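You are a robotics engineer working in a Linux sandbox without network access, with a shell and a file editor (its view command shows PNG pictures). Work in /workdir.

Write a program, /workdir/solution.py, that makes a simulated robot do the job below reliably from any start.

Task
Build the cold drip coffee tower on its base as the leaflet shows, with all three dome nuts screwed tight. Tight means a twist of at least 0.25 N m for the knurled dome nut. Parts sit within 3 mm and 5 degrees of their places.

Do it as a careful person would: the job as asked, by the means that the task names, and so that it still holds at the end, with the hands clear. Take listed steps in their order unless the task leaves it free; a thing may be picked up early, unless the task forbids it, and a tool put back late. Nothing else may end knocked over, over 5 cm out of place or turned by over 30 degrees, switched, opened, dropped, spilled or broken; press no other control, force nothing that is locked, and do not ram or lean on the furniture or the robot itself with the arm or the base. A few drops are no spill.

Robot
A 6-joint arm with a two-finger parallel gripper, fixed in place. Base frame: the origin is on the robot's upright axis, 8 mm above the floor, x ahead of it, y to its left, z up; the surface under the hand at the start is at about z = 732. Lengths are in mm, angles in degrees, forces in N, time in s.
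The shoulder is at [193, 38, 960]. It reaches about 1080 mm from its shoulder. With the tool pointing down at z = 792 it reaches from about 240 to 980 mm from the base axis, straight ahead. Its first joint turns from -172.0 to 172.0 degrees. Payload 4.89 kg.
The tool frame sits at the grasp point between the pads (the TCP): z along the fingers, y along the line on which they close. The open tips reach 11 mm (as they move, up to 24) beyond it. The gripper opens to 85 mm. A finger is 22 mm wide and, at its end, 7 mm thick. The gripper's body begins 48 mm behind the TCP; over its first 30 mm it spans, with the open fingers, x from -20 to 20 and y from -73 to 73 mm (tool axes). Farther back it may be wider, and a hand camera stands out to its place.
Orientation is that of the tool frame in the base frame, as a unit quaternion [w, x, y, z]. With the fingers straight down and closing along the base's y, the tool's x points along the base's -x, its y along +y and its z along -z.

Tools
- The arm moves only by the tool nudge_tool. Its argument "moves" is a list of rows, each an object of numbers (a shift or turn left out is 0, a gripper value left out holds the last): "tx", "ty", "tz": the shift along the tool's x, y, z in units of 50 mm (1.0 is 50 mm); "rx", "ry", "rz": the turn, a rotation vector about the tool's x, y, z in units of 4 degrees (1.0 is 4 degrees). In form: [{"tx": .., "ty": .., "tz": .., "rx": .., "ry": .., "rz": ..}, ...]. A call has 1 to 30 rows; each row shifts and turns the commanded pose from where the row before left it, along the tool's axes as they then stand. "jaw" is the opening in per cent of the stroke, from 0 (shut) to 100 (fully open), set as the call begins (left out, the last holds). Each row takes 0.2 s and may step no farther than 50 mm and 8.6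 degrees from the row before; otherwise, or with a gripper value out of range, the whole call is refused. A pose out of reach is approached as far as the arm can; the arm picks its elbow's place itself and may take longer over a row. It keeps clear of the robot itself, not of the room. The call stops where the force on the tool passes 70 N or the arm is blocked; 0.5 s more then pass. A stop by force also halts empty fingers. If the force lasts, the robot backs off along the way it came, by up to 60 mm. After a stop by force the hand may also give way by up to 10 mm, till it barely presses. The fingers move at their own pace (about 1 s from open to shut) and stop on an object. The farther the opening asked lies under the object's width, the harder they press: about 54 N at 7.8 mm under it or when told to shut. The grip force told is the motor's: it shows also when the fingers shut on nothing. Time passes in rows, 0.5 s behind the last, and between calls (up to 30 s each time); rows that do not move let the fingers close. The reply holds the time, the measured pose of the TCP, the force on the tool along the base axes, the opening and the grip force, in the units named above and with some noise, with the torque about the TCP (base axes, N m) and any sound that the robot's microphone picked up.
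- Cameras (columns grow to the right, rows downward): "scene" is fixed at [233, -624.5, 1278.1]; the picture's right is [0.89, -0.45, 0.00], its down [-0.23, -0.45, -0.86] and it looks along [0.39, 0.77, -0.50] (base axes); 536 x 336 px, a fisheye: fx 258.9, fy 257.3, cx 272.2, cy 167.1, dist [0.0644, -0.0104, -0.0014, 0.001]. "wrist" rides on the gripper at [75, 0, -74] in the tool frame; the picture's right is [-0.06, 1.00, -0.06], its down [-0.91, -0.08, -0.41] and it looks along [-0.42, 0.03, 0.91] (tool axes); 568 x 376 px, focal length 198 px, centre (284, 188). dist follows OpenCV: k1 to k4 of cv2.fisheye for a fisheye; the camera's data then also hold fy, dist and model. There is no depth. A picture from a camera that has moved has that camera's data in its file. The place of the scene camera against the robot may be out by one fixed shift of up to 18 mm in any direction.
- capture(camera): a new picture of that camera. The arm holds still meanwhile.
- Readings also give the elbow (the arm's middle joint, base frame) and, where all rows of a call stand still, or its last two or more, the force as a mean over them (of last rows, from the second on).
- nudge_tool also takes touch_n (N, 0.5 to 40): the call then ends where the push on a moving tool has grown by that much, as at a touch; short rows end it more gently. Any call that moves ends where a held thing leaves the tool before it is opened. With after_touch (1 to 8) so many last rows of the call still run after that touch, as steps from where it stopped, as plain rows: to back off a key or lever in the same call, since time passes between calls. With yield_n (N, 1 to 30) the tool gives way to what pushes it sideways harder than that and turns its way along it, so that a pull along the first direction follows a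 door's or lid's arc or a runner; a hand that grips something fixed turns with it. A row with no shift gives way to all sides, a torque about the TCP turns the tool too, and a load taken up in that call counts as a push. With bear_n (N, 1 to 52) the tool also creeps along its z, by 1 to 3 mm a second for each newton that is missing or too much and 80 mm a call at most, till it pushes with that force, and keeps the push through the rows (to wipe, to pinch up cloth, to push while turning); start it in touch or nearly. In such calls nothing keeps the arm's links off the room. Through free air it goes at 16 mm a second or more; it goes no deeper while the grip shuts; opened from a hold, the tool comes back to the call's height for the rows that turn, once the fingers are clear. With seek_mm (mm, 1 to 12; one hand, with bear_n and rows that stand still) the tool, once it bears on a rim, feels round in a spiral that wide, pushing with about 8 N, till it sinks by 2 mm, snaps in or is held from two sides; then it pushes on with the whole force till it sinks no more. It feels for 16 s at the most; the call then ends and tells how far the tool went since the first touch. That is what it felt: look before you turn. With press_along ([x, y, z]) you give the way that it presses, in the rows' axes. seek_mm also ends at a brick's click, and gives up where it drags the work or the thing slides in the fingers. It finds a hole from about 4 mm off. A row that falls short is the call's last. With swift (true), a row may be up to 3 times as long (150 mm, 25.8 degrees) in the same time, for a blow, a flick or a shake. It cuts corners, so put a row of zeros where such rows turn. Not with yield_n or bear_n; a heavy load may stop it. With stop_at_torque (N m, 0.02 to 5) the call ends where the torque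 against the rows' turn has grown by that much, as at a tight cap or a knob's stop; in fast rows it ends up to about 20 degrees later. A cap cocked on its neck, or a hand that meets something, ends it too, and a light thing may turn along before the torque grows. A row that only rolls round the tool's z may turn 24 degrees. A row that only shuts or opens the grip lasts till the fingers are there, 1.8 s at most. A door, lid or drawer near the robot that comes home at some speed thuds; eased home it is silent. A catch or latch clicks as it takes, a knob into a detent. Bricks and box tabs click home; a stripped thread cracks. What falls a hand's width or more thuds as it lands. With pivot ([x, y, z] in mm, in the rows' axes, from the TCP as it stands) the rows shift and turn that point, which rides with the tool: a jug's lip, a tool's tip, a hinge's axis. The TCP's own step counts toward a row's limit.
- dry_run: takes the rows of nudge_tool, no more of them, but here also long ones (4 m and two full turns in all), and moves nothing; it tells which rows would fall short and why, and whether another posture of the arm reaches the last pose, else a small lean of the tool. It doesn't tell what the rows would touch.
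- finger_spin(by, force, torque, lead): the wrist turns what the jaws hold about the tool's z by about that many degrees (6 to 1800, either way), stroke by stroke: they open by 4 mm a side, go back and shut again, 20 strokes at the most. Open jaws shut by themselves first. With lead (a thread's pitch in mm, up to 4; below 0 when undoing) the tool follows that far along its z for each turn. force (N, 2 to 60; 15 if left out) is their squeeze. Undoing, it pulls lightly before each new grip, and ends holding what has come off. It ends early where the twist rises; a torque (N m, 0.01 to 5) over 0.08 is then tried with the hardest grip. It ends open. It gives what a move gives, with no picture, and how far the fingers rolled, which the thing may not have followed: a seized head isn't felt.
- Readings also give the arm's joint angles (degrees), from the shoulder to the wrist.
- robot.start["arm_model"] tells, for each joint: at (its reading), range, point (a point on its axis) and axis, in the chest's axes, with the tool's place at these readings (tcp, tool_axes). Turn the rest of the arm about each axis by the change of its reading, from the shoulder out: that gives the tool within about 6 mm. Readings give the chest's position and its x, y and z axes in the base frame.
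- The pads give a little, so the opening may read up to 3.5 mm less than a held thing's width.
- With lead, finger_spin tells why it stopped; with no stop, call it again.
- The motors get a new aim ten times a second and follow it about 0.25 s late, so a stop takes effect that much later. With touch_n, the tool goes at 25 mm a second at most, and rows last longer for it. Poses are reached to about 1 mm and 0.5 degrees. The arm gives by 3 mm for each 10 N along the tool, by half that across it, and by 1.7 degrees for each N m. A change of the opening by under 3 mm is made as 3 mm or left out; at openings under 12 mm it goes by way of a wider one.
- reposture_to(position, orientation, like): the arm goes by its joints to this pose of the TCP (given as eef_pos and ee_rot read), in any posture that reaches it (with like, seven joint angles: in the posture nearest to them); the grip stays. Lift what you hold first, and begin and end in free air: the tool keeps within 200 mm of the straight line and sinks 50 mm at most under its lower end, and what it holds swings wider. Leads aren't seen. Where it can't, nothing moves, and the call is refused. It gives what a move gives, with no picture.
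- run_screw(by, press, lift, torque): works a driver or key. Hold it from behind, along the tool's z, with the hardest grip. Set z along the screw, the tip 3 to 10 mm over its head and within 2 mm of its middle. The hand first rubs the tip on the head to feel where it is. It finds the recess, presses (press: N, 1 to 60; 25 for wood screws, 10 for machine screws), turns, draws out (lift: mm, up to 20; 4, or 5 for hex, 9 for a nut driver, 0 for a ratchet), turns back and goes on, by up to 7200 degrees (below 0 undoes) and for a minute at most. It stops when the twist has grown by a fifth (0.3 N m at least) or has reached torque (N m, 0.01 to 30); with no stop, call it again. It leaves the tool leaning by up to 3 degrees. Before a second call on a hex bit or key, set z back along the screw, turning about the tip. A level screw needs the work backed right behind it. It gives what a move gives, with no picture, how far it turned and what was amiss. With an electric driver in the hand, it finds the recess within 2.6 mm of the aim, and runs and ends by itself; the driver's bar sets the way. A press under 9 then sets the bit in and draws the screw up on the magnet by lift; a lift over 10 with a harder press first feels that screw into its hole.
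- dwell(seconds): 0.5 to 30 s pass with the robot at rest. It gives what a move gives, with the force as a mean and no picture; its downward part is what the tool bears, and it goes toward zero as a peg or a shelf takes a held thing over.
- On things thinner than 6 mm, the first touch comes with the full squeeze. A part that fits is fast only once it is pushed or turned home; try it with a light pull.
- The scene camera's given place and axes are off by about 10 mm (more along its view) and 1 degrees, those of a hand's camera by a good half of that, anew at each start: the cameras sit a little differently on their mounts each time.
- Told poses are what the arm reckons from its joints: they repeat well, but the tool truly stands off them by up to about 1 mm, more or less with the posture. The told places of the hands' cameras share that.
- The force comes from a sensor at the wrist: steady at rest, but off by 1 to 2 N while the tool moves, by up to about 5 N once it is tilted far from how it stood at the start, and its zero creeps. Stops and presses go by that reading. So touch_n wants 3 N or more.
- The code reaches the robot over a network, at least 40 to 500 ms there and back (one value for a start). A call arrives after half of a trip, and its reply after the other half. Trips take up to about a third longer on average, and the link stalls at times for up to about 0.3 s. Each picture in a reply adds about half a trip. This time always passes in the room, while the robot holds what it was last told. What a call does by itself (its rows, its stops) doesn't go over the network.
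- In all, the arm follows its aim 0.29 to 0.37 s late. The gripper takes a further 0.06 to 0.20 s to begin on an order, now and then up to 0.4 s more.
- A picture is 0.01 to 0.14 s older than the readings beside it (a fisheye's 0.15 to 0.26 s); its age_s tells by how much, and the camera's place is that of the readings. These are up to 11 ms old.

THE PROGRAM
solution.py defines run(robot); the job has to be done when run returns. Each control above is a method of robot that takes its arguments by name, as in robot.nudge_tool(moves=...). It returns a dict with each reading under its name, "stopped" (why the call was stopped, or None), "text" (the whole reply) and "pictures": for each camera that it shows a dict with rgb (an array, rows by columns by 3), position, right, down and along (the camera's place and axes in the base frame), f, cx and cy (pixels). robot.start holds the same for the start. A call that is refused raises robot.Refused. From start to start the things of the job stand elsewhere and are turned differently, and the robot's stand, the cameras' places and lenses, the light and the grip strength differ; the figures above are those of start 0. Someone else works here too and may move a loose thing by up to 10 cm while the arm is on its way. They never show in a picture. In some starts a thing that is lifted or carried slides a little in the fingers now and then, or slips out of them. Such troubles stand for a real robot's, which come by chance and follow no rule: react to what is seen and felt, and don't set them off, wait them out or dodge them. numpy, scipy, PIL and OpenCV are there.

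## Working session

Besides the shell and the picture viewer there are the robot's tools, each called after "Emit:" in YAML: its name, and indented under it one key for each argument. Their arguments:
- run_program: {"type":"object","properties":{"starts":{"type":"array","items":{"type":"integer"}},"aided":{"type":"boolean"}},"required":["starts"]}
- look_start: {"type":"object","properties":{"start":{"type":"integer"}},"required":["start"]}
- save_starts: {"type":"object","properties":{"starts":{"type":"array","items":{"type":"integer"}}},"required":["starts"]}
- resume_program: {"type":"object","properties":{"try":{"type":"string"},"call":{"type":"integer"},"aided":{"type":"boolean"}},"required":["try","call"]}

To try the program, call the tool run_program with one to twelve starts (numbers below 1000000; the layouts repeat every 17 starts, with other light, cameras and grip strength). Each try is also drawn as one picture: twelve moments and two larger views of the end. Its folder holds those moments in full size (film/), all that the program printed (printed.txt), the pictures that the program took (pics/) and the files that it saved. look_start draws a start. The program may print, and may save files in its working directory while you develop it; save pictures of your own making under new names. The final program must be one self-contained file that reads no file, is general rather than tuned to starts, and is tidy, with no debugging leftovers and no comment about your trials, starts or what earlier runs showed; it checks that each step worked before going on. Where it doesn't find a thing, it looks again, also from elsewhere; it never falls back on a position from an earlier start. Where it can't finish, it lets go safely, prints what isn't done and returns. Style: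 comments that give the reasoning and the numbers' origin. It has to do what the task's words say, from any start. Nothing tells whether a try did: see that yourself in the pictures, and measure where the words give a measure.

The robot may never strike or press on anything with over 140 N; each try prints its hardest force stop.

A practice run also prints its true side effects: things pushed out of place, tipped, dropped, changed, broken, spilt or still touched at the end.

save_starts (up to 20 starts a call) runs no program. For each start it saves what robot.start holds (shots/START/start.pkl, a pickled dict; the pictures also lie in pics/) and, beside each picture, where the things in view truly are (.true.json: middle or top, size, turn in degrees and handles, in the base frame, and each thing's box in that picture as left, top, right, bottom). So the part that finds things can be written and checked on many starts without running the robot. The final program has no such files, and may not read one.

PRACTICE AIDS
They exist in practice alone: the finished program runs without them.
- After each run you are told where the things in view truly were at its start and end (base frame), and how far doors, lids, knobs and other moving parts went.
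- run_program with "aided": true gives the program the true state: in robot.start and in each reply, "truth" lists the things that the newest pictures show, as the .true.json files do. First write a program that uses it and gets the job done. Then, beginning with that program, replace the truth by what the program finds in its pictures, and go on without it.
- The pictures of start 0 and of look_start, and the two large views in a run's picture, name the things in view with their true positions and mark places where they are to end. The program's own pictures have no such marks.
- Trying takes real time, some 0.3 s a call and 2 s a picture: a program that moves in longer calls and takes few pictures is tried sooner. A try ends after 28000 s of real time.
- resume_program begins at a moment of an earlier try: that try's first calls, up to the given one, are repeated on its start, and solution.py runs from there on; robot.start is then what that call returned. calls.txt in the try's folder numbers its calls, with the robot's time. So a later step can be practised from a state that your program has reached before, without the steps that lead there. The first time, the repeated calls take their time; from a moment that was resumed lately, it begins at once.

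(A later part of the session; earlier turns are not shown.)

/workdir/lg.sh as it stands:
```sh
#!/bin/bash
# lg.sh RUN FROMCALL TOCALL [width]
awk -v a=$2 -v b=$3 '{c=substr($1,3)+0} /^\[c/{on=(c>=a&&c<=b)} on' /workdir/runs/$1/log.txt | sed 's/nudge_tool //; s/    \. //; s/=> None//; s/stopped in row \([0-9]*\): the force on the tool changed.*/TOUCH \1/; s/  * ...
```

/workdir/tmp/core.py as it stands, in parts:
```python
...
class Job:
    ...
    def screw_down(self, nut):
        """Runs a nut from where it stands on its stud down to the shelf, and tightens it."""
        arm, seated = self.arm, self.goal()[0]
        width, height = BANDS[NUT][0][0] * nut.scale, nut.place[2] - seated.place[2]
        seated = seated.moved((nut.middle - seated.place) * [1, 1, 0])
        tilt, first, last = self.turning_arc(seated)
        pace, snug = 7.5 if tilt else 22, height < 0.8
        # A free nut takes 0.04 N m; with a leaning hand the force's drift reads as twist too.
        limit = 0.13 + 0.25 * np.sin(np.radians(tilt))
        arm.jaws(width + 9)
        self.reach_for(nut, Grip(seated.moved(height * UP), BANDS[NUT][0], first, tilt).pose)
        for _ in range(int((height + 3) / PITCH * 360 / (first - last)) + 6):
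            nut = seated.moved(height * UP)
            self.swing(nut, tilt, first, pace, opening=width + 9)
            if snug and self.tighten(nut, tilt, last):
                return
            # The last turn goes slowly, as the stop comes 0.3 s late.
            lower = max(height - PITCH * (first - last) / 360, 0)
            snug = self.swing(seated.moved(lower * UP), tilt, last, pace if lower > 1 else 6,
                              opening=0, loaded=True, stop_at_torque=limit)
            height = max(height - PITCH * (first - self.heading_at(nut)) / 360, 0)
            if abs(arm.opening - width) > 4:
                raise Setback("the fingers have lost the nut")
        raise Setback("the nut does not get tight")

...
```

Emit:
run_program:
  starts: [19,21,30,33]
  aided: true

```text
start 19: the program ran to its end; ended at 1226 s after 650 calls; force stops 0; side effects: none; picture: runs/017_start19/film.png
truly, at the start (base frame, mm): drip flask middle [763.0, -20.0, 776.0], turned 105.0 degrees; tower shelf middle [982.0, 7.0, 748.0], turned -163.0 degrees; tower shelf middle [852.0, 163.0, 748.0], turned 129.0 degrees; coffee cylinder middle [676.0, -285.0, 770.0], turned 157.0 degrees; ceramic filter middle [676.0, -42.0, 780.0], turned -31.0 degrees; drip spreader middle [978.0, 182.0, 751.0], turned -156.0 degrees; tower pillar middle [788.0, -218.0, 773.0], turned -158.0 degrees; tower pillar middle [764.0, 54.0, 773.0], turned -117.0 degrees; tower pillar middle [689.0, 37.0, 773.0], turned -85.0 degrees; water vessel middle [624.0, -154.0, 780.0], turned -128.0 degrees; tower lid middle [526.0, -209.0, 756.0], turned -116.0 degrees; knurled dome nut middle [776.0, -304.0, 753.0], turned -20.0 degrees; knurled dome nut middle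 [730.0, -84.0, 753.0], turned -144.0 degrees
truly, at the end (base frame, mm): drip flask middle [895.0, -123.0, 790.0], turned 95.0 degrees; tower shelf middle [907.0, -135.0, 931.0], turned -137.0 degrees; tower shelf middle [879.0, -126.0, 857.0], turned 103.0 degrees; coffee cylinder middle [895.0, -123.0, 857.0], turned -161.0 degrees; ceramic filter middle [895.0, -123.0, 869.0], turned -30.0 degrees; drip spreader middle [895.0, -122.0, 889.0], turned -164.0 degrees; tower pillar middle [828.0, -138.0, 894.0], turned -152.0 degrees; tower pillar middle [915.0, -58.0, 894.0], turned -124.0 degrees; tower pillar middle [941.0, -172.0, 894.0], turned -107.0 degrees; water vessel middle [624.0, -154.0, 780.0], turned -128.0 degrees; tower lid middle [526.0, -209.0, 756.0], turned -116.0 degrees; knurled dome nut middle [775.0, -305.0, 753.0], turned -24.0 degrees; knurled dome nut middle [823.0, 20.0, 753.0], turned -21.0 degrees; knurled dome nut middle [941.0, -172.0, 949.0], turned 126.0 degrees; filter cup middle [572.0, -340.0, 765.0], turned -127.0 degrees; tower base middle [895.0, -123.0, 847.0], turned -137.0 degrees
Setback: the dome nut does not sit in its place
Setback: the dome nut does not go in
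Setback: the dome nut does not go in
Setback: the dome nut does not go in
Not done: dome nut, dome nut, dome nut, water vessel, lid
built 9 calls 650 pics 182 clock 1226 real 1601 cpu 57

start 21: the program ran to its end; ended at 1813 s after 720 calls; force stops 0; side effects: tower nut1 was turned back after it was tightened; picture: runs/017_start21/film.png
truly, at the start (base frame, mm): drip flask middle [838.0, -167.0, 767.0], turned -101.0 degrees; tower shelf middle [1014.0, 215.0, 739.0], turned -135.0 degrees; tower shelf middle [836.0, 292.0, 739.0], turned -3.0 degrees; coffee cylinder middle [906.0, -193.0, 761.0], turned -160.0 degrees; ceramic filter middle [815.0, 148.0, 771.0], turned 116.0 degrees; drip spreader middle [768.0, -224.0, 742.0], turned 49.0 degrees; tower pillar middle [788.0, -50.0, 764.0], turned -140.0 degrees; tower pillar middle [672.0, -97.0, 764.0], turned -173.0 degrees; tower pillar middle [624.0, -49.0, 764.0], turned 121.0 degrees; water vessel middle [731.0, 29.0, 771.0], turned -44.0 degrees; tower lid middle [637.0, -191.0, 747.0], turned -79.0 degrees; knurled dome nut middle [752.0, 155.0, 744.0], turned -108.0 degrees; knurled dome nut middle [817.0, 82.0, 744.0], turned 78.0 degrees; knurled dome nut middle [588.0, -67.0, 744.0], turned 7.0 degrees
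truly, at the end (base frame, mm): drip flask middle [970.0, 36.0, 781.0], turned -140.0 degrees; tower shelf middle [979.0, 24.0, 920.0], turned -142.0 degrees; tower shelf middle [976.0, 52.0, 847.0], turned -21.0 degrees; coffee cylinder middle [969.0, 37.0, 847.0], turned -139.0 degrees; ceramic filter middle [969.0, 37.0, 859.0], turned 103.0 degrees; drip spreader middle [968.0, 37.0, 878.0], turned 67.0 degrees; tower pillar middle [903.0, 26.0, 884.0], turned -138.0 degrees; tower pillar middle [1011.0, -17.0, 883.0], turned -161.0 degrees; tower pillar middle [994.0, 99.0, 884.0], turned 133.0 degrees; water vessel middle [731.0, 29.0, 771.0], turned -44.0 degrees; tower lid middle [637.0, -191.0, 747.0], turned -79.0 degrees; knurled dome nut middle [1011.0, -17.0, 938.0], turned 173.0 degrees; knurled dome nut middle [994.0, 99.0, 939.0], turned 27.0 degrees; knurled dome nut middle [588.0, -67.0, 744.0], turned 7.0 degrees; tower base middle [969.0, 36.0, 837.0], turned -142.0 degrees; drip tower leaflet middle [1175.0, -38.0, 860.0], turned -116.0 degrees
Setback: stopped on the way: stopped in row 5: the held thing left the tool; the commanded pose is now the measured one
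Setback: the fingers have lost the nut
Setback: the base is not to be seen
Setback: the base is not to be seen
Not done: dome nut, dome nut, water vessel, lid
built 10 calls 720 pics 249 clock 1812 real 2213 cpu 450

start 30: the program ran to its end; ended at 1632 s after 800 calls; force stops 0; side effects: none; picture: runs/017_start30/film.png
truly, at the start (base frame, mm): drip flask middle [588.0, -459.0, 775.0], turned -102.0 degrees; tower shelf middle [868.0, -161.0, 748.0], turned 13.0 degrees; tower shelf middle [793.0, -2.0, 748.0], turned -146.0 degrees; coffee cylinder middle [613.0, -155.0, 770.0], turned -36.0 degrees; ceramic filter middle [459.0, -433.0, 779.0], turned 180.0 degrees; drip spreader middle [367.0, -252.0, 751.0], turned -107.0 degrees; tower pillar middle [601.0, -335.0, 772.0], turned 3.0 degrees; tower pillar middle [395.0, -382.0, 772.0], turned -125.0 degrees; tower pillar middle [670.0, -110.0, 772.0], turned 11.0 degrees; water vessel middle [504.0, -505.0, 779.0], turned 11.0 degrees; tower lid middle [527.0, -356.0, 756.0], turned 136.0 degrees; knurled dome nut middle [631.0, -87.0, 753.0], turned 71.0 degrees; knurled dome nut middle [486.0, -314.0, 753.0], turned -104.0 degrees; knurled dome nut middle [554.0, -233.0, 753.0], turned -10.0 degrees; tower base middle [714.0, -281.0, 844.0], turned -122.0 degrees; thumb nut middle [914.0, 129.0, 750.0], turned -111.0 degrees
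truly, at the end (base frame, mm): drip flask middle [802.0, -375.0, 789.0], turned 39.0 degrees; tower shelf middle [792.0, -388.0, 926.0], turned 149.0 degrees; tower shelf middle [793.0, -360.0, 854.0], turned 29.0 degrees; coffee cylinder middle [801.0, -374.0, 854.0], turned 104.0 degrees; ceramic filter middle [801.0, -374.0, 866.0], turned 1.0 degrees; drip spreader middle [802.0, -374.0, 885.0], turned 67.0 degrees; tower pillar middle [868.0, -375.0, 890.0], turned 138.0 degrees; tower pillar middle [767.0, -431.0, 890.0], turned 57.0 degrees; tower pillar middle [770.0, -316.0, 890.0], turned 155.0 degrees; water vessel middle [504.0, -505.0, 779.0], turned 11.0 degrees; tower lid middle [527.0, -356.0, 756.0], turned 136.0 degrees; knurled dome nut middle [770.0, -316.0, 943.0], turned -25.0 degrees; knurled dome nut middle [486.0, -314.0, 753.0], turned -104.0 degrees; knurled dome nut middle [554.0, -233.0, 753.0], turned -10.0 degrees; tower base middle [802.0, -374.0, 844.0], turned 29.0 degrees; drip tower leaflet middle [822.0, -571.0, 882.0], turned -152.0 degrees
Setback: the nut does not get tight
Setback: the base is not to be seen
Setback: the base is not to be seen
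Setback: the base is not to be seen
Not done: dome nut, dome nut, dome nut, water vessel, lid
built 9 calls 800 pics 271 clock 1632 real 1843 cpu 244

start 33: the program ran to its end; ended at 2156 s after 804 calls; force stops 0; side effects: none; picture: runs/017_start33/film.png
truly, at the start (base frame, mm): drip flask middle [821.0, -52.0, 766.0], turned -78.0 degrees; tower shelf middle [1075.0, -68.0, 739.0], turned 44.0 degrees; tower shelf middle [960.0, 112.0, 739.0], turned -114.0 degrees; coffee cylinder middle [797.0, -356.0, 761.0], turned 33.0 degrees; ceramic filter middle [860.0, 17.0, 770.0], turned 172.0 degrees; drip spreader middle [955.0, -38.0, 742.0], turned -179.0 degrees; tower pillar middle [691.0, -258.0, 763.0], turned -169.0 degrees; tower pillar middle [985.0, 20.0, 763.0], turned 110.0 degrees; tower pillar middle [882.0, -366.0, 763.0], turned 73.0 degrees; water vessel middle [679.0, -94.0, 770.0], turned 63.0 degrees; tower lid middle [839.0, -273.0, 747.0], turned -68.0 degrees; knurled dome nut middle [742.0, -177.0, 744.0], turned 55.0 degrees; knurled dome nut middle [619.0, -191.0, 744.0], turned -5.0 degrees; knurled dome nut middle [775.0, 56.0, 744.0], turned 73.0 degrees; filter lid middle [508.0, -299.0, 747.0], turned -94.0 degrees
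truly, at the end (base frame, mm): drip flask middle [960.0, -176.0, 780.0], turned -61.0 degrees; tower shelf middle [948.0, -165.0, 918.0], turned 42.0 degrees; tower shelf middle [975.0, -174.0, 845.0], turned -79.0 degrees; coffee cylinder middle [959.0, -177.0, 845.0], turned 15.0 degrees; ceramic filter middle [959.0, -177.0, 857.0], turned 158.0 degrees; drip spreader middle [959.0, -177.0, 877.0], turned -159.0 degrees; tower pillar middle [1024.0, -163.0, 882.0], turned -138.0 degrees; tower pillar middle [938.0, -240.0, 882.0], turned 95.0 degrees; tower pillar middle [915.0, -127.0, 882.0], turned 91.0 degrees; water vessel middle [679.0, -94.0, 770.0], turned 63.0 degrees; tower lid middle [839.0, -273.0, 747.0], turned -68.0 degrees; knurled dome nut middle [915.0, -126.0, 939.0], turned -17.0 degrees; knurled dome nut middle [938.0, -239.0, 935.0], turned 55.0 degrees; knurled dome nut middle [1025.0, -163.0, 935.0], turned 26.0 degrees; tower base middle [959.0, -176.0, 835.0], turned -79.0 degrees; drip tower leaflet middle [1125.0, -317.0, 859.0], turned -122.0 degrees
Setback: the fingers have lost the nut
Setback: the nut does not get tight
Setback: the fingers have lost the nut
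Setback: the base is not to be seen
Not done: dome nut, dome nut, water vessel, lid
built 10 calls 804 pics 215 clock 2156 real 4754 cpu 133
```

```bash
cd /workdir; grep -n "turning_arc" runs/017_start30/log.txt | cut -c1-100; c=$(grep "turning_arc" runs/017_start30/log.txt | head -1 | sed 's/\[c\([0-9]*\).*/\1/'); ./lg.sh 017_start30 $c $((c+75)) 175 | grep -v dwell | sed 's/stop_at_torque/sat/; s/stopped in row \([0-9]*\): the torque.*/TORQ \1/'
```

```text
418:[c314 p111 t586] turning_arc  => (0, 115.97, -184.03) 
[c314 p111 t586] recheck_base => True base@[ 714.09 -281.89 742.97] lean0.0 yaw88.40 err[ 0.1 -0.9 1. ] tilt0 m0.63
[c314 p111 t586] seen? dome nut@[ 769.8 -316.41 939.91] lean0.0 err[-0.2 -0.4 0.9] tilt0 m0.61
[c314 p111 t586] on_tower => dome nut@[ 769.8 -316.41 939.91] lean0.0 err[-0.2 -0.4 0.9] tilt0 rel [-33.09 -56.87 197.16] off [-0.3 -0.08 7.45]
[c314 p111 t586] turning_arc => (0 115.97 -184.03) 
[c315 p111 t587] moves=2 jaw=39.21 -> [770.1 -316.6 1010.7] F [-0.5 0.4 0.6] T [-0.07 -0.09 0.0] o 34.0 0.1 
[c316 p111 t592] moves=21 -> [770.0 -316.3 994.1] F [-0.4 0.4 0.3] T [-0.07 -0.06 0.03] o 34.0 0.1 
[c317 p111 t594] moves=7 touch_n=5.0 -> [770.1 -315.9 965.5] F [-0.4 0.1 0.3] T [-0.02 -0.05 0.02] o 34.0 0.0 
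[c318 p111 t595] moves=3 swift=1.0 jaw=39.21 -> [770.1 -315.9 965.7] F [-0.4 0.0 0.3] T [0.0 -0.06 0.02] o 34.0 0.7 
[c319 p111 t601] moves=16 swift=1.0 sat=0.13 jaw=0.0 -> [770.0 -316.5 964.6] F [-0.1 0.5 0.1] T [-0.6 0.33 0.02] o 23.9 88.0 
[c320 p111 t605] moves=16 swift=1.0 jaw=39.21 -> [770.0 -317.0 964.3] F [0.0 0.6 0.0] T [-0.1 0.0 0.0] o 33.6 0.0 
[c321 p111 t610] moves=16 swift=1.0 sat=0.13 jaw=0.0 -> [770.3 -317.2 963.6] F [0.5 -2.4 2.1] T [-0.07 0.02 0.04] o 24.8 88.6 
[c322 p111 t614] moves=16 swift=1.0 jaw=39.21 -> [769.9 -316.5 963.1] F [-0.4 0.1 0.1] T [-0.03 -0.07 0.01] o 33.2 0.0 
[c323 p111 t620] moves=16 swift=1.0 sat=0.13 jaw=0.0 -> [769.5 -316.3 962.3] F [0.5 0.6 -2.7] T [-0.17 0.18 0.02] o 24.8 88.8 
[c324 p111 t625] moves=16 swift=1.0 jaw=39.21 -> [770.0 -316.7 963.0] F [-0.8 0.5 0.2] T [-0.08 -0.09 0.01] o 33.6 0.0 
[c325 p111 t630] moves=16 swift=1.0 sat=0.13 jaw=0.0 -> [770.1 -316.8 962.0] F [-0.1 0.1 0.2] T [-0.06 -0.04 0.02] o 23.9 88.7 
[c326 p111 t634] moves=16 swift=1.0 jaw=39.21 -> [769.8 -316.6 962.1] F [-0.5 0.8 0.5] T [-0.12 -0.06 0.01] o 33.6 0.1 
[c327 p111 t639] moves=16 swift=1.0 sat=0.13 jaw=0.0 -> [769.6 -316.7 961.0] F [-0.5 0.5 2.9] T [-0.1 -0.01 0.03] o 24.8 88.4 
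[c328 p111 t643] moves=16 swift=1.0 jaw=39.21 -> [769.6 -316.4 960.5] F [-0.9 0.1 -0.2] T [-0.03 -0.12 0.01] o 33.2 0.1 
[c329 p111 t649] moves=16 swift=1.0 sat=0.13 jaw=0.0 -> [769.4 -316.8 959.6] F [-1.2 0.6 3.1] T [-0.13 -0.1 0.04] o 24.8 88.5 
[c330 p111 t653] moves=16 swift=1.0 jaw=39.21 -> [770.0 -316.6 959.1] F [-0.2 0.6 0.2] T [-0.1 -0.02 0.0] o 33.6 0.0 
[c331 p111 t660] moves=30 swift=0.0 sat=0.13 jaw=0.0 -> [770.0 -316.8 958.7] F [-0.1 0.6 0.2] T [-0.13 0.01 0.01] o 23.9 88.7 
[c332 p111 t664] moves=23 swift=0.0 sat=0.13 jaw=0.0 -> [770.0 -316.8 958.6] F [-1.4 0.2 0.1] T [0.2 -0.16 -0.04] o 23.9 88.5 TORQ 9
[c333 p111 t667] moves=12 swift=1.0 jaw=39.21 -> [770.0 -316.9 958.7] F [-0.5 0.7 0.3] T [-0.11 -0.08 0.01] o 33.6 0.1 
[c333 p111 t667] MARK tighten 333 built 9
[c336 p111 t670] twist => 0.01 
[c337 p111 t672] moves=2 jaw=0.0 -> [770.2 -317.0 958.7] F [0.2 -0.4 0.6] T [-0.46 0.21 0.01] o 23.9 89.3 
[c338 p111 t674] moves=2 swift=0.0 -> [769.2 -316.8 958.6] F [-1.2 -1.8 1.2] T [0.3 -0.1 0.12] o 23.9 89.2 
[c340 p111 t676] twist => 0.04 
[c341 p111 t677] moves=2 swift=0.0 -> [769.3 -316.8 958.6] F [0.5 -1.2 0.2] T [-0.66 0.14 0.14] o 23.9 88.6 
[c343 p111 t679] twist => 0.03 
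[c344 p111 t680] moves=2 swift=0.0 -> [769.3 -317.2 958.6] F [-0.6 -0.3 0.8] T [-0.44 0.35 0.2] o 23.9 88.9 
[c346 p111 t682] twist => 0.09 
[c347 p111 t684] moves=2 swift=0.0 -> [769.1 -316.9 958.6] F [-1.4 -0.4 1.0] T [-0.26 0.03 0.18] o 23.9 89.0 
[c349 p111 t686] twist => 0.10 
[c350 p111 t687] moves=2 swift=0.0 -> [769.1 -317.2 958.6] F [0.1 -0.6 0.0] T [-0.13 0.09 0.22] o 23.9 89.1 
[c352 p111 t689] twist => 0.14 
[c353 p111 t690] moves=2 swift=0.0 -> [769.1 -317.2 958.6] F [-1.8 0.0 0.6] T [0.12 -0.41 0.09] o 23.9 88.1 
[c355 p111 t693] twist => 0.13 
[c355 p111 t693] tighten => False 
[c356 p111 t694] moves=30 swift=0.0 sat=0.13 jaw=0.0 -> [769.4 -316.4 958.6] F [0.0 3.4 2.1] T [0.03 0.53 -0.15] o 23.9 89.0 TORQ 3
[c357 p111 t696] moves=3 swift=1.0 jaw=39.21 -> [769.5 -317.3 958.7] F [-0.4 0.8 0.1] T [-0.13 -0.06 0.01] o 33.6 0.1 
[c357 p111 t696] MARK tighten 357 built 9
[c360 p111 t699] twist => 0.01 
[c361 p111 t701] moves=2 jaw=0.0 -> [769.4 -317.2 958.7] F [1.2 0.3 0.3] T [-0.39 -0.32 0.0] o 24.8 88.3 
[c362 p111 t702] moves=2 swift=0.0 -> [770.0 -316.9 958.7] F [-0.6 -0.4 0.7] T [0.15 0.25 0.12] o 24.8 88.8 
[c364 p111 t704] twist => 0.08 
[c365 p111 t705] moves=2 swift=0.0 -> [769.7 -317.1 958.7] F [-2.1 -1.0 0.9] T [0.21 -0.14 0.09] o 24.8 88.1 
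[c367 p111 t708] twist => 0.10 
[c368 p111 t709] moves=2 swift=0.0 -> [769.5 -317.1 958.7] F [-1.0 -0.8 0.0] T [-0.27 -0.24 0.16] o 24.8 89.2 
[c370 p111 t711] twist => 0.12 
[c371 p111 t712] moves=2 swift=0.0 -> [769.3 -317.1 958.7] F [-0.6 -0.6 0.0] T [-0.35 -0.13 0.14] o 24.8 88.6 
[c373 p111 t714] twist => 0.12 
[c373 p111 t714] tighten => False 
[c374 p111 t715] moves=30 swift=0.0 sat=0.13 jaw=0.0 -> [770.2 -316.7 958.6] F [0.7 2.4 0.1] T [-0.26 -0.32 -0.17] o 24.8 89.0 TORQ 3
[c375 p111 t717] moves=3 swift=1.0 jaw=39.21 -> [769.2 -316.8 958.5] F [-0.2 0.7 0.0] T [-0.13 -0.02 0.01] o 33.6 0.1 
[c375 p111 t717] MARK tighten 375 built 9
[c378 p111 t720] twist => 0.01 
[c379 p111 t722] moves=2 jaw=0.0 -> [769.2 -316.6 958.7] F [-2.0 2.4 2.9] T [-0.1 0.02 0.03] o 23.9 89.0 
[c380 p111 t723] moves=2 swift=0.0 -> [768.8 -317.0 958.7] F [-3.7 0.9 0.7] T [-0.18 -0.06 0.21] o 23.9 88.2 
[c382 p111 t726] twist => 0.19 
[c383 p111 t727] moves=2 swift=0.0 -> [769.1 -317.0 958.7] F [0.2 -0.3 0.0] T [-0.09 0.05 0.19] o 23.9 88.5 
[c385 p111 t729] twist => 0.18 
[c386 p111 t730] moves=2 swift=0.0 -> [769.8 -316.9 958.8] F [-1.4 0.2 0.1] T [-0.41 0.13 0.17] o 23.9 88.1 
[c388 p111 t732] twist => 0.14 
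[c389 p111 t734] moves=2 swift=0.0 -> [769.5 -316.9 958.8] F [-2.5 1.1 1.1] T [0.08 -0.12 0.23] o 23.9 88.3 
```

```bash
cd /workdir && ./lg.sh 017_start30 338 352 130 | grep -v twist | cut -c1-140; grep "twist \|tighten  " runs/017_start30/log.txt | awk '{printf "%s ", $6} /tighten/{print ""}'; grep -n "Setback" runs/017_start30/log.txt | head -3 | cut -c1-100; ls runs/017_start30/film
```

```text
[c338 p111 t674] moves=2 swift=0.0 -> [769.2 -316.8 958.6] F [-1.2 -1.8 1.2] T [0.3 -0.1 0.12] o 23.9 89.2 
[c339 p111 t675] dwell seconds=0.5 -> [769.5 -316.9 958.6] F [0.0 -0.7 0.5] T [0.37 -0.51 0.02] o 23.9 88.5 
[c340 p111 t676] dwell seconds=0.5 -> [769.6 -316.9 958.6] F [0.8 0.6 1.1] T [-0.87 0.33 -0.01] o 23.9 88.6 
[c341 p111 t677] moves=2 swift=0.0 -> [769.3 -316.8 958.6] F [0.5 -1.2 0.2] T [-0.66 0.14 0.14] o 23.9 88.6 
[c342 p111 t678] dwell seconds=0.5 -> [769.5 -316.7 958.6] F [-0.8 0.0 1.8] T [-0.37 0.19 -0.01] o 23.9 88.4 
[c343 p111 t679] dwell seconds=0.5 -> [769.6 -316.7 958.6] F [1.2 0.5 0.0] T [-0.65 0.38 -0.04] o 23.9 88.2 
[c344 p111 t680] moves=2 swift=0.0 -> [769.3 -317.2 958.6] F [-0.6 -0.3 0.8] T [-0.44 0.35 0.2] o 23.9 88.9 
[c345 p111 t681] dwell seconds=0.5 -> [769.4 -316.5 958.6] F [0.4 0.9 0.5] T [-0.76 0.35 0.0] o 23.9 88.4 
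[c346 p111 t682] dwell seconds=0.5 -> [769.5 -316.5 958.6] F [1.8 -0.2 0.4] T [-0.72 0.14 0.07] o 23.9 88.6 
[c347 p111 t684] moves=2 swift=0.0 -> [769.1 -316.9 958.6] F [-1.4 -0.4 1.0] T [-0.26 0.03 0.18] o 23.9 89.0 
[c348 p111 t685] dwell seconds=0.5 -> [769.4 -316.8 958.6] F [-0.1 -1.0 0.1] T [-0.28 0.24 0.11] o 23.9 89.0 
[c349 p111 t686] dwell seconds=0.5 -> [769.4 -316.8 958.6] F [-0.2 -0.8 0.4] T [0.17 -0.33 0.01] o 23.9 88.7 
[c350 p111 t687] moves=2 swift=0.0 -> [769.1 -317.2 958.6] F [0.1 -0.6 0.0] T [-0.13 0.09 0.22] o 23.9 89.1 
[c351 p111 t688] dwell seconds=0.5 -> [769.4 -317.0 958.6] F [0.9 0.6 -0.1] T [-0.33 0.4 0.15] o 23.9 88.8 
[c352 p111 t689] dwell seconds=0.5 -> [769.5 -316.8 958.6] F [1.0 -1.4 0.1] T [-0.23 0.29 0.06] o 23.9 88.6 
0.01 0.04 0.03 0.09 0.10 0.14 0.13 False 
0.01 0.08 0.10 0.12 0.12 False 
0.01 0.19 0.18 0.14 0.16 False 
0.02 0.03 0.10 0.13 0.10 0.09 False 
0.01 0.08 0.07 0.08 0.10 False 
0.02 0.03 0.18 0.01 False 
0.04 0.19 0.03 0.05 False 
623:[c468 p111 t865] !! add_part Setback: the nut does not get tight
684:[c579 p164 t1090] !! survey Setback: the base is not to be seen
744:[c689 p217 t1344] !! survey Setback: the base is not to be seen
00_0s.png
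01_44s.png
02_122s.png
03_178s.png
04_255s.png
05_396s.png
06_551s.png
07_841s.png
08_995s.png
09_1176s.png
10_1464s.png
11_1632s.png
```

```bash
cd /workdir && for s in 19 21 33; do echo == $s; grep "twist \|tighten  \|turning_arc\|Setback\|on_tower.*nut\|on_tower.*None" runs/017_start$s/log.txt | awk '/twist /{printf "%s ", $6; next} {print substr($0,1,170)}'; done
```

```text
== 19
[c315 p110 t593] on_tower  => dome nut@[ 943.96 -168.48  945.2 ] lean0.2 err[-1.  -0.5  1.2] tilt0  rel [-32.91 -57.25 197.87] off [0.12 0.06 8.41]
[c315 p110 t593] turning_arc  => (25, 64.21, -90.79) 
-0.13 0.25 0.32 [c355 p110 t769] tighten  => True 
[c361 p112 t782] on_tower  => None 
[c361 p112 t782] !! add_part Setback: the dome nut does not sit in its place
[c451 p135 t914] !! put Setback: the dome nut does not go in
[c451 p135 t914] !! add_part Setback: the dome nut does not go in
[c547 p158 t1061] !! put Setback: the dome nut does not go in
[c547 p158 t1061] !! add_part Setback: the dome nut does not go in
[c643 p181 t1209] !! put Setback: the dome nut does not go in
[c643 p181 t1209] !! add_part Setback: the dome nut does not go in
== 21
[c181 p63 t372] on_tower  => None 
[c305 p104 t622] !! put Setback: stopped on the way: stopped in row 5: the held thing left the tool; the commanded pose is now the measured one
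[c305 p104 t622] !! add_part Setback: stopped on the way: stopped in row 5: the held thing left the tool; the commanded pose is now the measured one
[c378 p131 t767] on_tower  => dome nut@[1007.51  -25.    933.57] lean0.0 err[ 0.5  0.  -0.4] tilt0  rel [-33.03 -57.86 197.3 ] off [ 0.67 -0.26  7.72]
[c378 p131 t767] turning_arc  => (38, 63.50, -66.50) 
0.11 0.10 0.11 0.21 0.49 0.53 [c437 p131 t996] tighten  => True 
[c443 p133 t1010] on_tower  => dome nut@[1007.28  -26.14  925.57] lean0.0 err[ 0.3 -0.1 -0.4] tilt0  rel [-33.12 -57.58 189.56] off [ 0.37 -0.25 -0.14]
[c468 p142 t1056] on_tower  => dome nut@[983.55  88.56 933.81] lean0.2 err[-0.4  0.6 -0.2] tilt0  rel [ 65.79  -0.59 197.44] off [ 0.51 -0.38  7.86]
[c468 p142 t1056] turning_arc  => (32, 75.49, -64.51) 
[c501 p142 t1237] !! add_part Setback: the fingers have lost the nut
[c610 p195 t1492] !! survey Setback: the base is not to be seen
[c719 p248 t1780] !! survey Setback: the base is not to be seen
== 33
[c146 p56 t300] on_tower  => None 
[c340 p121 t623] on_tower  => dome nut@[1027.86 -200.9   932.5 ] lean0.1 err[-0.1 -0.9 -0.5] tilt0  rel [-32.97 -57.34 199.11] off [0.16 0.13 9.46]
[c340 p121 t623] turning_arc  => (38, 38.28, -61.72) 
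-0.14 -0.21 -0.23 0.05 0.10 0.17 0.17 0.06 [c431 p121 t938] tighten  => False 
[c434 p121 t952] !! add_part Setback: the fingers have lost the nut
[c457 p132 t998] on_tower  => dome nut@[1041.19 -190.07  923.49] lean0.0 err[ 0.2 -0.1 -0.5] tilt0  rel [-32.87 -57.96 190.47] off [0.63 0.52 0.77]
[c457 p132 t998] turning_arc  => (38, 34.04, -55.96) 
-0.07 0.25 0.27 0.15 0.07 [c477 p132 t1023] tighten  => False 
-0.12 0.09 0.17 0.24 0.22 0.19 [c500 p132 t1056] tighten  => True 
[c506 p134 t1067] on_tower  => dome nut@[1040.07 -193.65  923.15] lean0.1 err[ 0.1 -0.7 -0.9] tilt0  rel [-33.96 -57.02 190.11] off [ 0.34 -0.92  0.41]
[c530 p143 t1107] on_tower  => dome nut@[ 937.32 -247.48  933.03] lean0.2 err[-0.7 -0.5  0. ] tilt0  rel [-32.98  56.85 199.55] off [0.27 0.17 9.9 ]
[c530 p143 t1107] turning_arc  => (25, 59.25, -90.75) 
[c593 p143 t1490] !! add_part Setback: the nut does not get tight
[c638 p161 t1570] on_tower  => dome nut@[ 954.66 -136.6   932.24] lean0.2 err[-0.3 -0.6 -0.8] tilt0  rel [ 65.73   0.43 198.87] off [-0.32 -0.36  9.22]
[c638 p161 t1570] turning_arc  => (25, 66.33, -88.67) 
[c693 p161 t1903] !! add_part Setback: the fingers have lost the nut
[c803 p214 t2126] !! survey Setback: the base is not to be seen
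```

```bash
cd /workdir && sed -i 's/s\/=> None\/\/;/s\/=> None\/\/; s\/stop_at_torque\/sat\/; s\/swift=0.0\/\/; s\/stopped in row \\([0-9]*\\): the torque.*\/TORQ \\1\/;/' lg.sh && ./lg.sh 017_start21 470 502 150 | grep -v dwell
```

```text
[c470 p142 t1062] moves=13 -> [980.8 79.5 990.2] F [-0.1 -1.3 0.0] T [0.13 -0.06 0.06] o 33.9 0.0 
[c471 p142 t1064] moves=7 touch_n=5.0 -> [981.0 80.6 962.2] F [0.0 -1.9 0.4] T [0.16 -0.05 0.09] o 33.9 0.0 
[c472 p142 t1066] moves=3 jaw=39.69 -> [981.0 80.6 962.1] F [0.1 -1.8 0.6] T [0.13 -0.04 0.09] o 33.9 0.0 
[c473 p142 t1071] moves=21 sat=0.26 jaw=0.0 -> [979.7 95.8 961.5] F [-2.9 -1.9 1.1] T [0.57 -0.06 -0.01] o 25.2 65.5 
[c474 p142 t1077] moves=21 jaw=39.69 -> [982.4 79.8 962.5] F [-0.6 -0.8 0.0] T [0.03 -0.12 0.01] o 33.9 0.0 
[c475 p142 t1082] moves=21 sat=0.26 jaw=0.0 -> [979.9 96.2 961.9] F [-2.3 0.5 2.6] T [0.4 0.11 0.04] o 25.2 66.2 
[c476 p142 t1088] moves=21 jaw=39.69 -> [981.5 79.7 962.0] F [0.2 -1.4 0.2] T [0.1 -0.02 0.08] o 33.9 0.0 
[c477 p142 t1094] moves=21 sat=0.26 jaw=0.0 -> [980.1 97.0 961.4] F [0.1 2.7 2.4] T [0.36 0.17 0.05] o 24.9 65.1 
[c478 p142 t1100] moves=21 jaw=39.69 -> [982.2 79.7 961.4] F [0.3 -1.8 0.4] T [0.12 -0.01 0.09] o 33.6 0.1 
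[c479 p142 t1106] moves=21 sat=0.26 jaw=0.0 -> [980.1 97.1 960.9] F [1.5 3.4 3.2] T [0.42 0.24 0.03] o 24.4 65.9 
[c480 p142 t1112] moves=21 jaw=39.69 -> [981.3 79.7 960.3] F [-0.1 -1.4 0.1] T [0.11 -0.05 0.05] o 34.5 0.1 
[c481 p142 t1118] moves=21 sat=0.26 jaw=0.0 -> [980.7 97.0 960.5] F [5.9 1.9 2.6] T [0.43 0.33 0.06] o 24.4 65.0 
[c482 p142 t1124] moves=21 jaw=39.69 -> [982.2 80.2 960.3] F [0.2 -1.5 0.9] T [0.06 -0.02 0.07] o 33.9 0.0 
[c483 p142 t1130] moves=21 sat=0.26 jaw=0.0 -> [980.4 97.3 960.3] F [5.0 2.6 4.5] T [0.38 0.31 0.08] o 24.4 65.7 
[c484 p142 t1136] moves=21 jaw=39.69 -> [982.0 79.9 959.6] F [0.1 -0.9 0.5] T [0.01 -0.02 0.08] o 34.5 0.0 
[c485 p142 t1142] moves=21 sat=0.26 jaw=0.0 -> [980.8 97.2 959.6] F [2.5 2.3 1.3] T [0.41 0.17 0.08] o 24.4 65.5 
[c486 p142 t1148] moves=21 jaw=39.69 -> [982.2 79.6 959.1] F [-0.3 -1.7 -0.1] T [0.16 -0.1 0.05] o 33.1 0.0 
[c487 p142 t1153] moves=21 sat=0.26 jaw=0.0 -> [980.6 97.6 959.5] F [5.9 2.8 4.3] T [0.31 0.21 0.12] o 24.4 66.1 
[c488 p142 t1160] moves=21 jaw=39.69 -> [982.2 80.4 958.9] F [-0.5 -1.9 -0.3] T [0.2 -0.11 0.04] o 34.5 0.1 
[c489 p142 t1165] moves=21 sat=0.26 jaw=0.0 -> [980.8 97.9 958.8] F [4.4 2.4 3.6] T [0.52 0.14 0.13] o 24.4 66.1 
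[c490 p142 t1172] moves=21 jaw=39.69 -> [981.8 80.0 957.9] F [0.1 -1.9 0.3] T [0.15 -0.03 0.09] o 34.5 0.1 
[c491 p142 t1177] moves=21 sat=0.26 jaw=0.0 -> [980.9 97.7 958.4] F [2.8 3.8 2.8] T [0.38 0.11 0.08] o 24.4 66.1 
[c492 p142 t1183] moves=21 jaw=39.69 -> [982.0 79.7 957.5] F [-0.3 -0.9 -0.1] T [0.06 -0.09 0.06] o 33.1 0.1 
[c493 p142 t1189] moves=21 sat=0.26 jaw=0.0 -> [980.9 98.7 958.5] F [3.1 4.6 5.6] T [0.51 0.19 0.12] o 24.1 65.8 
[c494 p142 t1196] moves=21 jaw=39.69 -> [982.0 79.7 956.5] F [-0.5 -1.5 0.2] T [0.1 -0.1 0.03] o 33.9 0.1 
[c495 p142 t1202] moves=21 sat=0.26 jaw=0.0 -> [981.3 99.1 958.5] F [3.7 4.0 2.1] T [0.58 -0.1 0.12] o 24.1 65.6 
[c496 p142 t1208] moves=21 jaw=39.69 -> [981.4 80.4 957.2] F [0.0 -1.8 0.3] T [0.14 -0.05 0.07] o 33.9 0.1 
[c497 p142 t1214] moves=21 sat=0.26 jaw=0.0 -> [980.9 101.0 960.8] F [4.4 6.2 9.1] T [0.58 -0.21 0.18] o 24.1 65.6 
[c498 p142 t1220] moves=21 jaw=39.69 -> [981.4 80.4 956.4] F [0.0 -1.5 0.6] T [0.09 -0.03 0.07] o 33.9 0.1 
[c499 p142 t1226] moves=21 sat=0.26 jaw=0.0 -> [981.1 103.2 962.4] F [7.8 11.0 11.7] T [0.48 -0.03 0.23] o 24.4 65.5 
[c500 p142 t1233] moves=21 jaw=39.69 -> [982.3 79.2 956.2] F [5.1 -4.1 0.8] T [0.17 -0.13 -0.05] o 34.5 2.9 
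[c501 p142 t1237] moves=26 sat=0.26 jaw=0.0 -> [973.7 87.4 960.6] F [-4.4 -3.4 1.0] T [0.19 0.03 0.17] o 0.0 53.0 stopped in row 13: the held thing le
[c501 p142 t1237] !! add_part Setback: the fingers have lost the nut
[c502 p142 t1240] moves=8 -> [974.6 87.9 1019.6] F [-0.3 -1.5 0.8] T [0.14 -0.04 0.12] o 0.0 52.6 
[c502 p142 t1240] back_off 
```

```bash
cd /workdir && grep -h "finger_spin" runs/01[012]_start1/log.txt | cut -c1-900; ./lg.sh 017_start19 338 361 150
```

```text
[c2 p0 t574]     . finger_spin by=180 force=20 torque=0.35 lead=1.25 -> [873.4, -71.2, 960.6] F [0.3, -0.2, 0.1] T [0.07, 0.07, 0.02] o 34.9 0.0  {'fingers rolled': 180.0, 'strokes': 3} 'clock: 574.1\neef_pos: [873.4, -71.2, 960.6]\nee_rot: [-0.001, 0.032, 0.999, 0.001]\nforce: [0.3, -0.2, 0.1]\nmean force: [0.43, -0.19, 0.11]\nwrist_torque: [0.07, 0.07, 0.02]\nopening: 34.9\ngripper_force: 0.0\njoint angles: [-14.5, 48.0, 0.0, 48.0, 96.0, 89.9, -10.8]\nelbow: [368.0, -72.0, 1243.9]\nchest position: [-0.0, 0.0, 960.1]\nchest axes: [[1.0, 0.0, 0.0], [0.0, 1.0, 0.0], [0.0, 0.0, 1.0]]\nfingers rolled: 180.0\nstrokes: 3'
[c4 p1 t606]     . finger_spin by=360 force=20 torque=0.35 lead=1.25 -> [873.1, -71.0, 959.1] F [0.0, -0.5, -0.1] T [0.11, 0.02, -0.01] o 34.9 0.1  {'fingers rolled': 360.0, 'strokes': 4} 'clock: 605.6\neef_pos: [873.1, -71.0, 959.1]\nee_rot: [-0.002, 0.031, 1.0, -0.001]\nforce: [0.0, -0.5, -0.1]\nmean force: [0.09, -0.5, -0.12]\nwrist_torque: [0.11, 0.02, -0.01]\nopening: 34.9\ngripper_force: 0.1\njoint angles: [-14.4, 48.1, 0.0, 48.2, 96.1, 90.2, -10.8]\nelbow: [368.0, -72.0, 1243.9]\nchest position: [-0.0, 0.0, 960.1]\nchest axes: [[1.0, 0.0, 0.0], [0.0, 1.0, 0.0], [0.0, 0.0, 1.0]]\nfingers rolled: 360.0\nstrokes: 4'
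[c6 p2 t662]     . finger_spin by=720 force=20 torque=0.35 lead=1.25 -> [873.3, -71.2, 957.1] F [0.4, -0.6, -0.2] T [0.13, 0.08, -0.02] o 34.9 0.2  {'fingers rolled': 720.0, 'strokes': 6} 'clock: 662.0\neef_pos: [873.3, -71.2, 957.1]\nee_rot: [-0.003, 0.035, 0.999, 0.001]\nforce: [0.4, -0.6, -0.2]\nmean force: [0.37, -0.62, -0.27]\nwrist_torque: [0.13, 0.08, -0.02]\nopening: 34.9\ngripper_force: 0.2\njoint angles: [-14.5, 48.3, 0.0, 48.0, 95.9, 90.0, -10.4]\nelbow: [368.9, -72.0, 1242.9]\nchest position: [-0.0, 0.0, 960.1]\nchest axes: [[1.0, 0.0, 0.0], [0.0, 1.0, 0.0], [0.0, 0.0, 1.0]]\nfingers rolled: 720.0\nstrokes: 6'
[c8 p3 t718]     . finger_spin by=720 force=20 torque=0.35 lead=1.25 -> [873.3, -71.2, 955.0] F [0.4, -1.1, -0.4] T [0.16, 0.06, 0.01] o 34.9 0.1  {'fingers rolled': 720.0, 'strokes': 6} 'clock: 718.1\neef_pos: [873.3, -71.2, 955.0]\nee_rot: [-0.003, 0.034, 0.999, 0.001]\nforce: [0.4, -1.1, -0.4]\nmean force: [0.23, -1.01, -0.25]\nwrist_torque: [0.16, 0.06, 0.01]\nopening: 34.9\ngripper_force: 0.1\njoint angles: [-14.5, 48.3, 0.0, 48.4, 96.4, 90.0, -10.5]\nelbow: [368.9, -72.0, 1242.9]\nchest position: [-0.0, 0.0, 960.1]\nchest axes: [[1.0, 0.0, 0.0], [0.0, 1.0, 0.0], [0.0, 0.0, 1.0]]\nfingers rolled: 720.0\nstrokes: 6'
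[c10 p4 t771]     . finger_spin by=720 force=20 torque=0.35 lead=1.25 -> [873.8, -72.3, 953.4] F [0.7, -0.6, 0.1] T [0.1, 0.14, -0.01] o 34.4 0.1 the twist at the wrist rose to the torque asked for {'fingers rolled': 644.0, 'strokes': 6} 'clock: 771.0\neef_pos: [873.8, -72.3, 953.4]\nee_rot: [-0.006, 0.58, 0.815, 0.006]\nforce: [0.7, -0.6, 0.1]\nmean force: [0.08, -0.62, -0.04]\nwrist_torque: [0.1, 0.14, -0.01]\nopening: 34.4\ngripper_force: 0.1\njoint angles: [-14.8, 48.4, 0.0, 48.5, 96.4, 89.1, 56.2]\nelbow: [369.2, -74.0, 1242.0]\nchest position: [-0.0, 0.0, 960.1]\nchest axes: [[1.0, 0.0, 0.0], [0.0, 1.0, 0.0], [0.0, 0.0, 1.0]]\nfingers rolled: 644.0\nstrokes: 6\nstopped: the twist at the wrist rose to the torque asked for'
[c338 p110 t721] moves=23 sat=0.24 jaw=0.0 -> [943.8 -164.4 969.9] F [1.8 -6.1 -1.5] T [-0.27 0.01 0.01] o 25.2 81.8 
[c339 p110 t727] moves=23 jaw=40.1 -> [940.7 -175.2 970.0] F [-1.9 1.4 1.5] T [-0.23 -0.2 -0.13] o 34.0 0.0 
[c340 p110 t733] moves=23 sat=0.24 jaw=0.0 -> [944.4 -164.4 970.5] F [4.2 -5.2 1.8] T [-0.39 0.11 0.04] o 25.6 81.3 
[c341 p110 t740] moves=23 jaw=40.1 -> [941.0 -175.8 968.9] F [-1.4 1.4 1.2] T [-0.23 -0.16 -0.1] o 34.4 0.1 
[c342 p110 t746] moves=23 sat=0.24 jaw=0.0 -> [944.5 -164.9 969.3] F [2.6 -6.0 1.0] T [-0.23 0.08 0.07] o 25.6 81.4 
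[c343 p110 t752] moves=23 jaw=40.1 -> [941.6 -176.0 967.4] F [-1.4 1.8 1.5] T [-0.28 -0.13 -0.11] o 34.4 0.0 
[c344 p110 t755] moves=23 sat=0.24 jaw=0.0 -> [939.6 -175.5 967.7] F [-3.3 4.4 2.5] T [-0.6 -0.1 -0.41] o 24.4 81.5 TORQ 6
[c345 p110 t757] moves=6 jaw=40.1 -> [941.2 -174.8 967.6] F [-1.4 1.2 1.4] T [-0.2 -0.14 -0.13] o 34.4 0.1 
[c345 p110 t757] MARK tighten 345 built 9
[c346 p110 t758] dwell seconds=0.5 -> [941.2 -174.8 967.6] F [-1.4 1.2 1.5] T [-0.2 -0.13 -0.12] o 34.4 0.0 
[c347 p110 t759] dwell seconds=0.5 -> [941.2 -174.8 967.6] F [-1.2 1.1 1.5] T [-0.19 -0.11 -0.1] o 34.4 0.1 
[c348 p110 t760] dwell seconds=0.5 -> [941.2 -174.8 967.6] F [-1.4 1.4 1.4] T [-0.21 -0.13 -0.12] o 34.4 0.1 
[c348 p110 t760] twist => -0.13 
[c349 p110 t762] moves=2 jaw=0.0 -> [942.0 -175.3 968.0] F [2.7 -0.8 2.0] T [-0.28 -0.07 -0.12] o 25.6 81.5 
[c350 p110 t763] moves=2 -> [940.4 -175.9 967.7] F [-0.6 -1.0 2.0] T [-0.05 -0.15 0.3] o 25.6 81.7 
[c351 p110 t764] dwell seconds=0.5 -> [940.3 -175.8 967.7] F [-2.8 -1.1 3.7] T [-0.21 -0.31 0.32] o 25.6 81.7 
[c352 p110 t766] dwell seconds=0.5 -> [940.2 -175.8 967.8] F [2.5 -1.8 3.2] T [-0.3 -0.15 0.11] o 25.6 81.6 
[c352 p110 t766] twist => 0.25 
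[c353 p110 t767] moves=2 -> [938.3 -175.9 968.0] F [-2.7 -5.2 3.0] T [-0.21 -0.11 0.38] o 25.6 81.3 
[c354 p110 t768] dwell seconds=0.5 -> [938.3 -175.9 968.0] F [-3.6 -4.8 4.2] T [-0.12 0.04 0.36] o 25.6 82.3 
[c355 p110 t769] dwell seconds=0.5 -> [938.3 -175.9 968.0] F [-2.6 -4.4 3.0] T [-0.13 -0.09 0.21] o 25.6 81.4 
[c355 p110 t769] twist => 0.32 
[c355 p110 t769] tighten => True 
[c356 p110 t771] moves=2 jaw=40.66 -> [938.3 -175.9 967.9] F [-1.3 1.2 0.9] T [-0.17 -0.1 -0.09] o 34.4 0.0 
[c357 p110 t773] moves=6 -> [939.2 -174.8 1003.1] F [-1.4 1.2 1.1] T [-0.18 -0.12 -0.09] o 34.4 0.0 
[c358 p110 t778] moves=23 -> [909.8 -162.0 1015.4] F [-0.9 0.5 -0.2] T [-0.06 -0.1 0.01] o 34.4 0.0 
[c360 p111 t782] moves=14 -> [937.7 -167.2 1015.0] F [-0.5 1.5 0.4] T [-0.17 -0.04 -0.07] o 34.4 0.0 
[c361 p112 t782] recheck_base => False base@[ 895.68 -120.46 741.49] lean0.0 yaw75.11 err[ 1.7 1.5 -0.5] tilt0 m0.22
[c361 p112 t782] seen? dome nut@[ 943.26 -168.34 948.04] lean0.0 err[ 2.3 3.7 11. ] tilt0 m0.19
[c361 p112 t782] on_tower 
[c361 p112 t782] !! add_part Setback: the dome nut does not sit in its place
```

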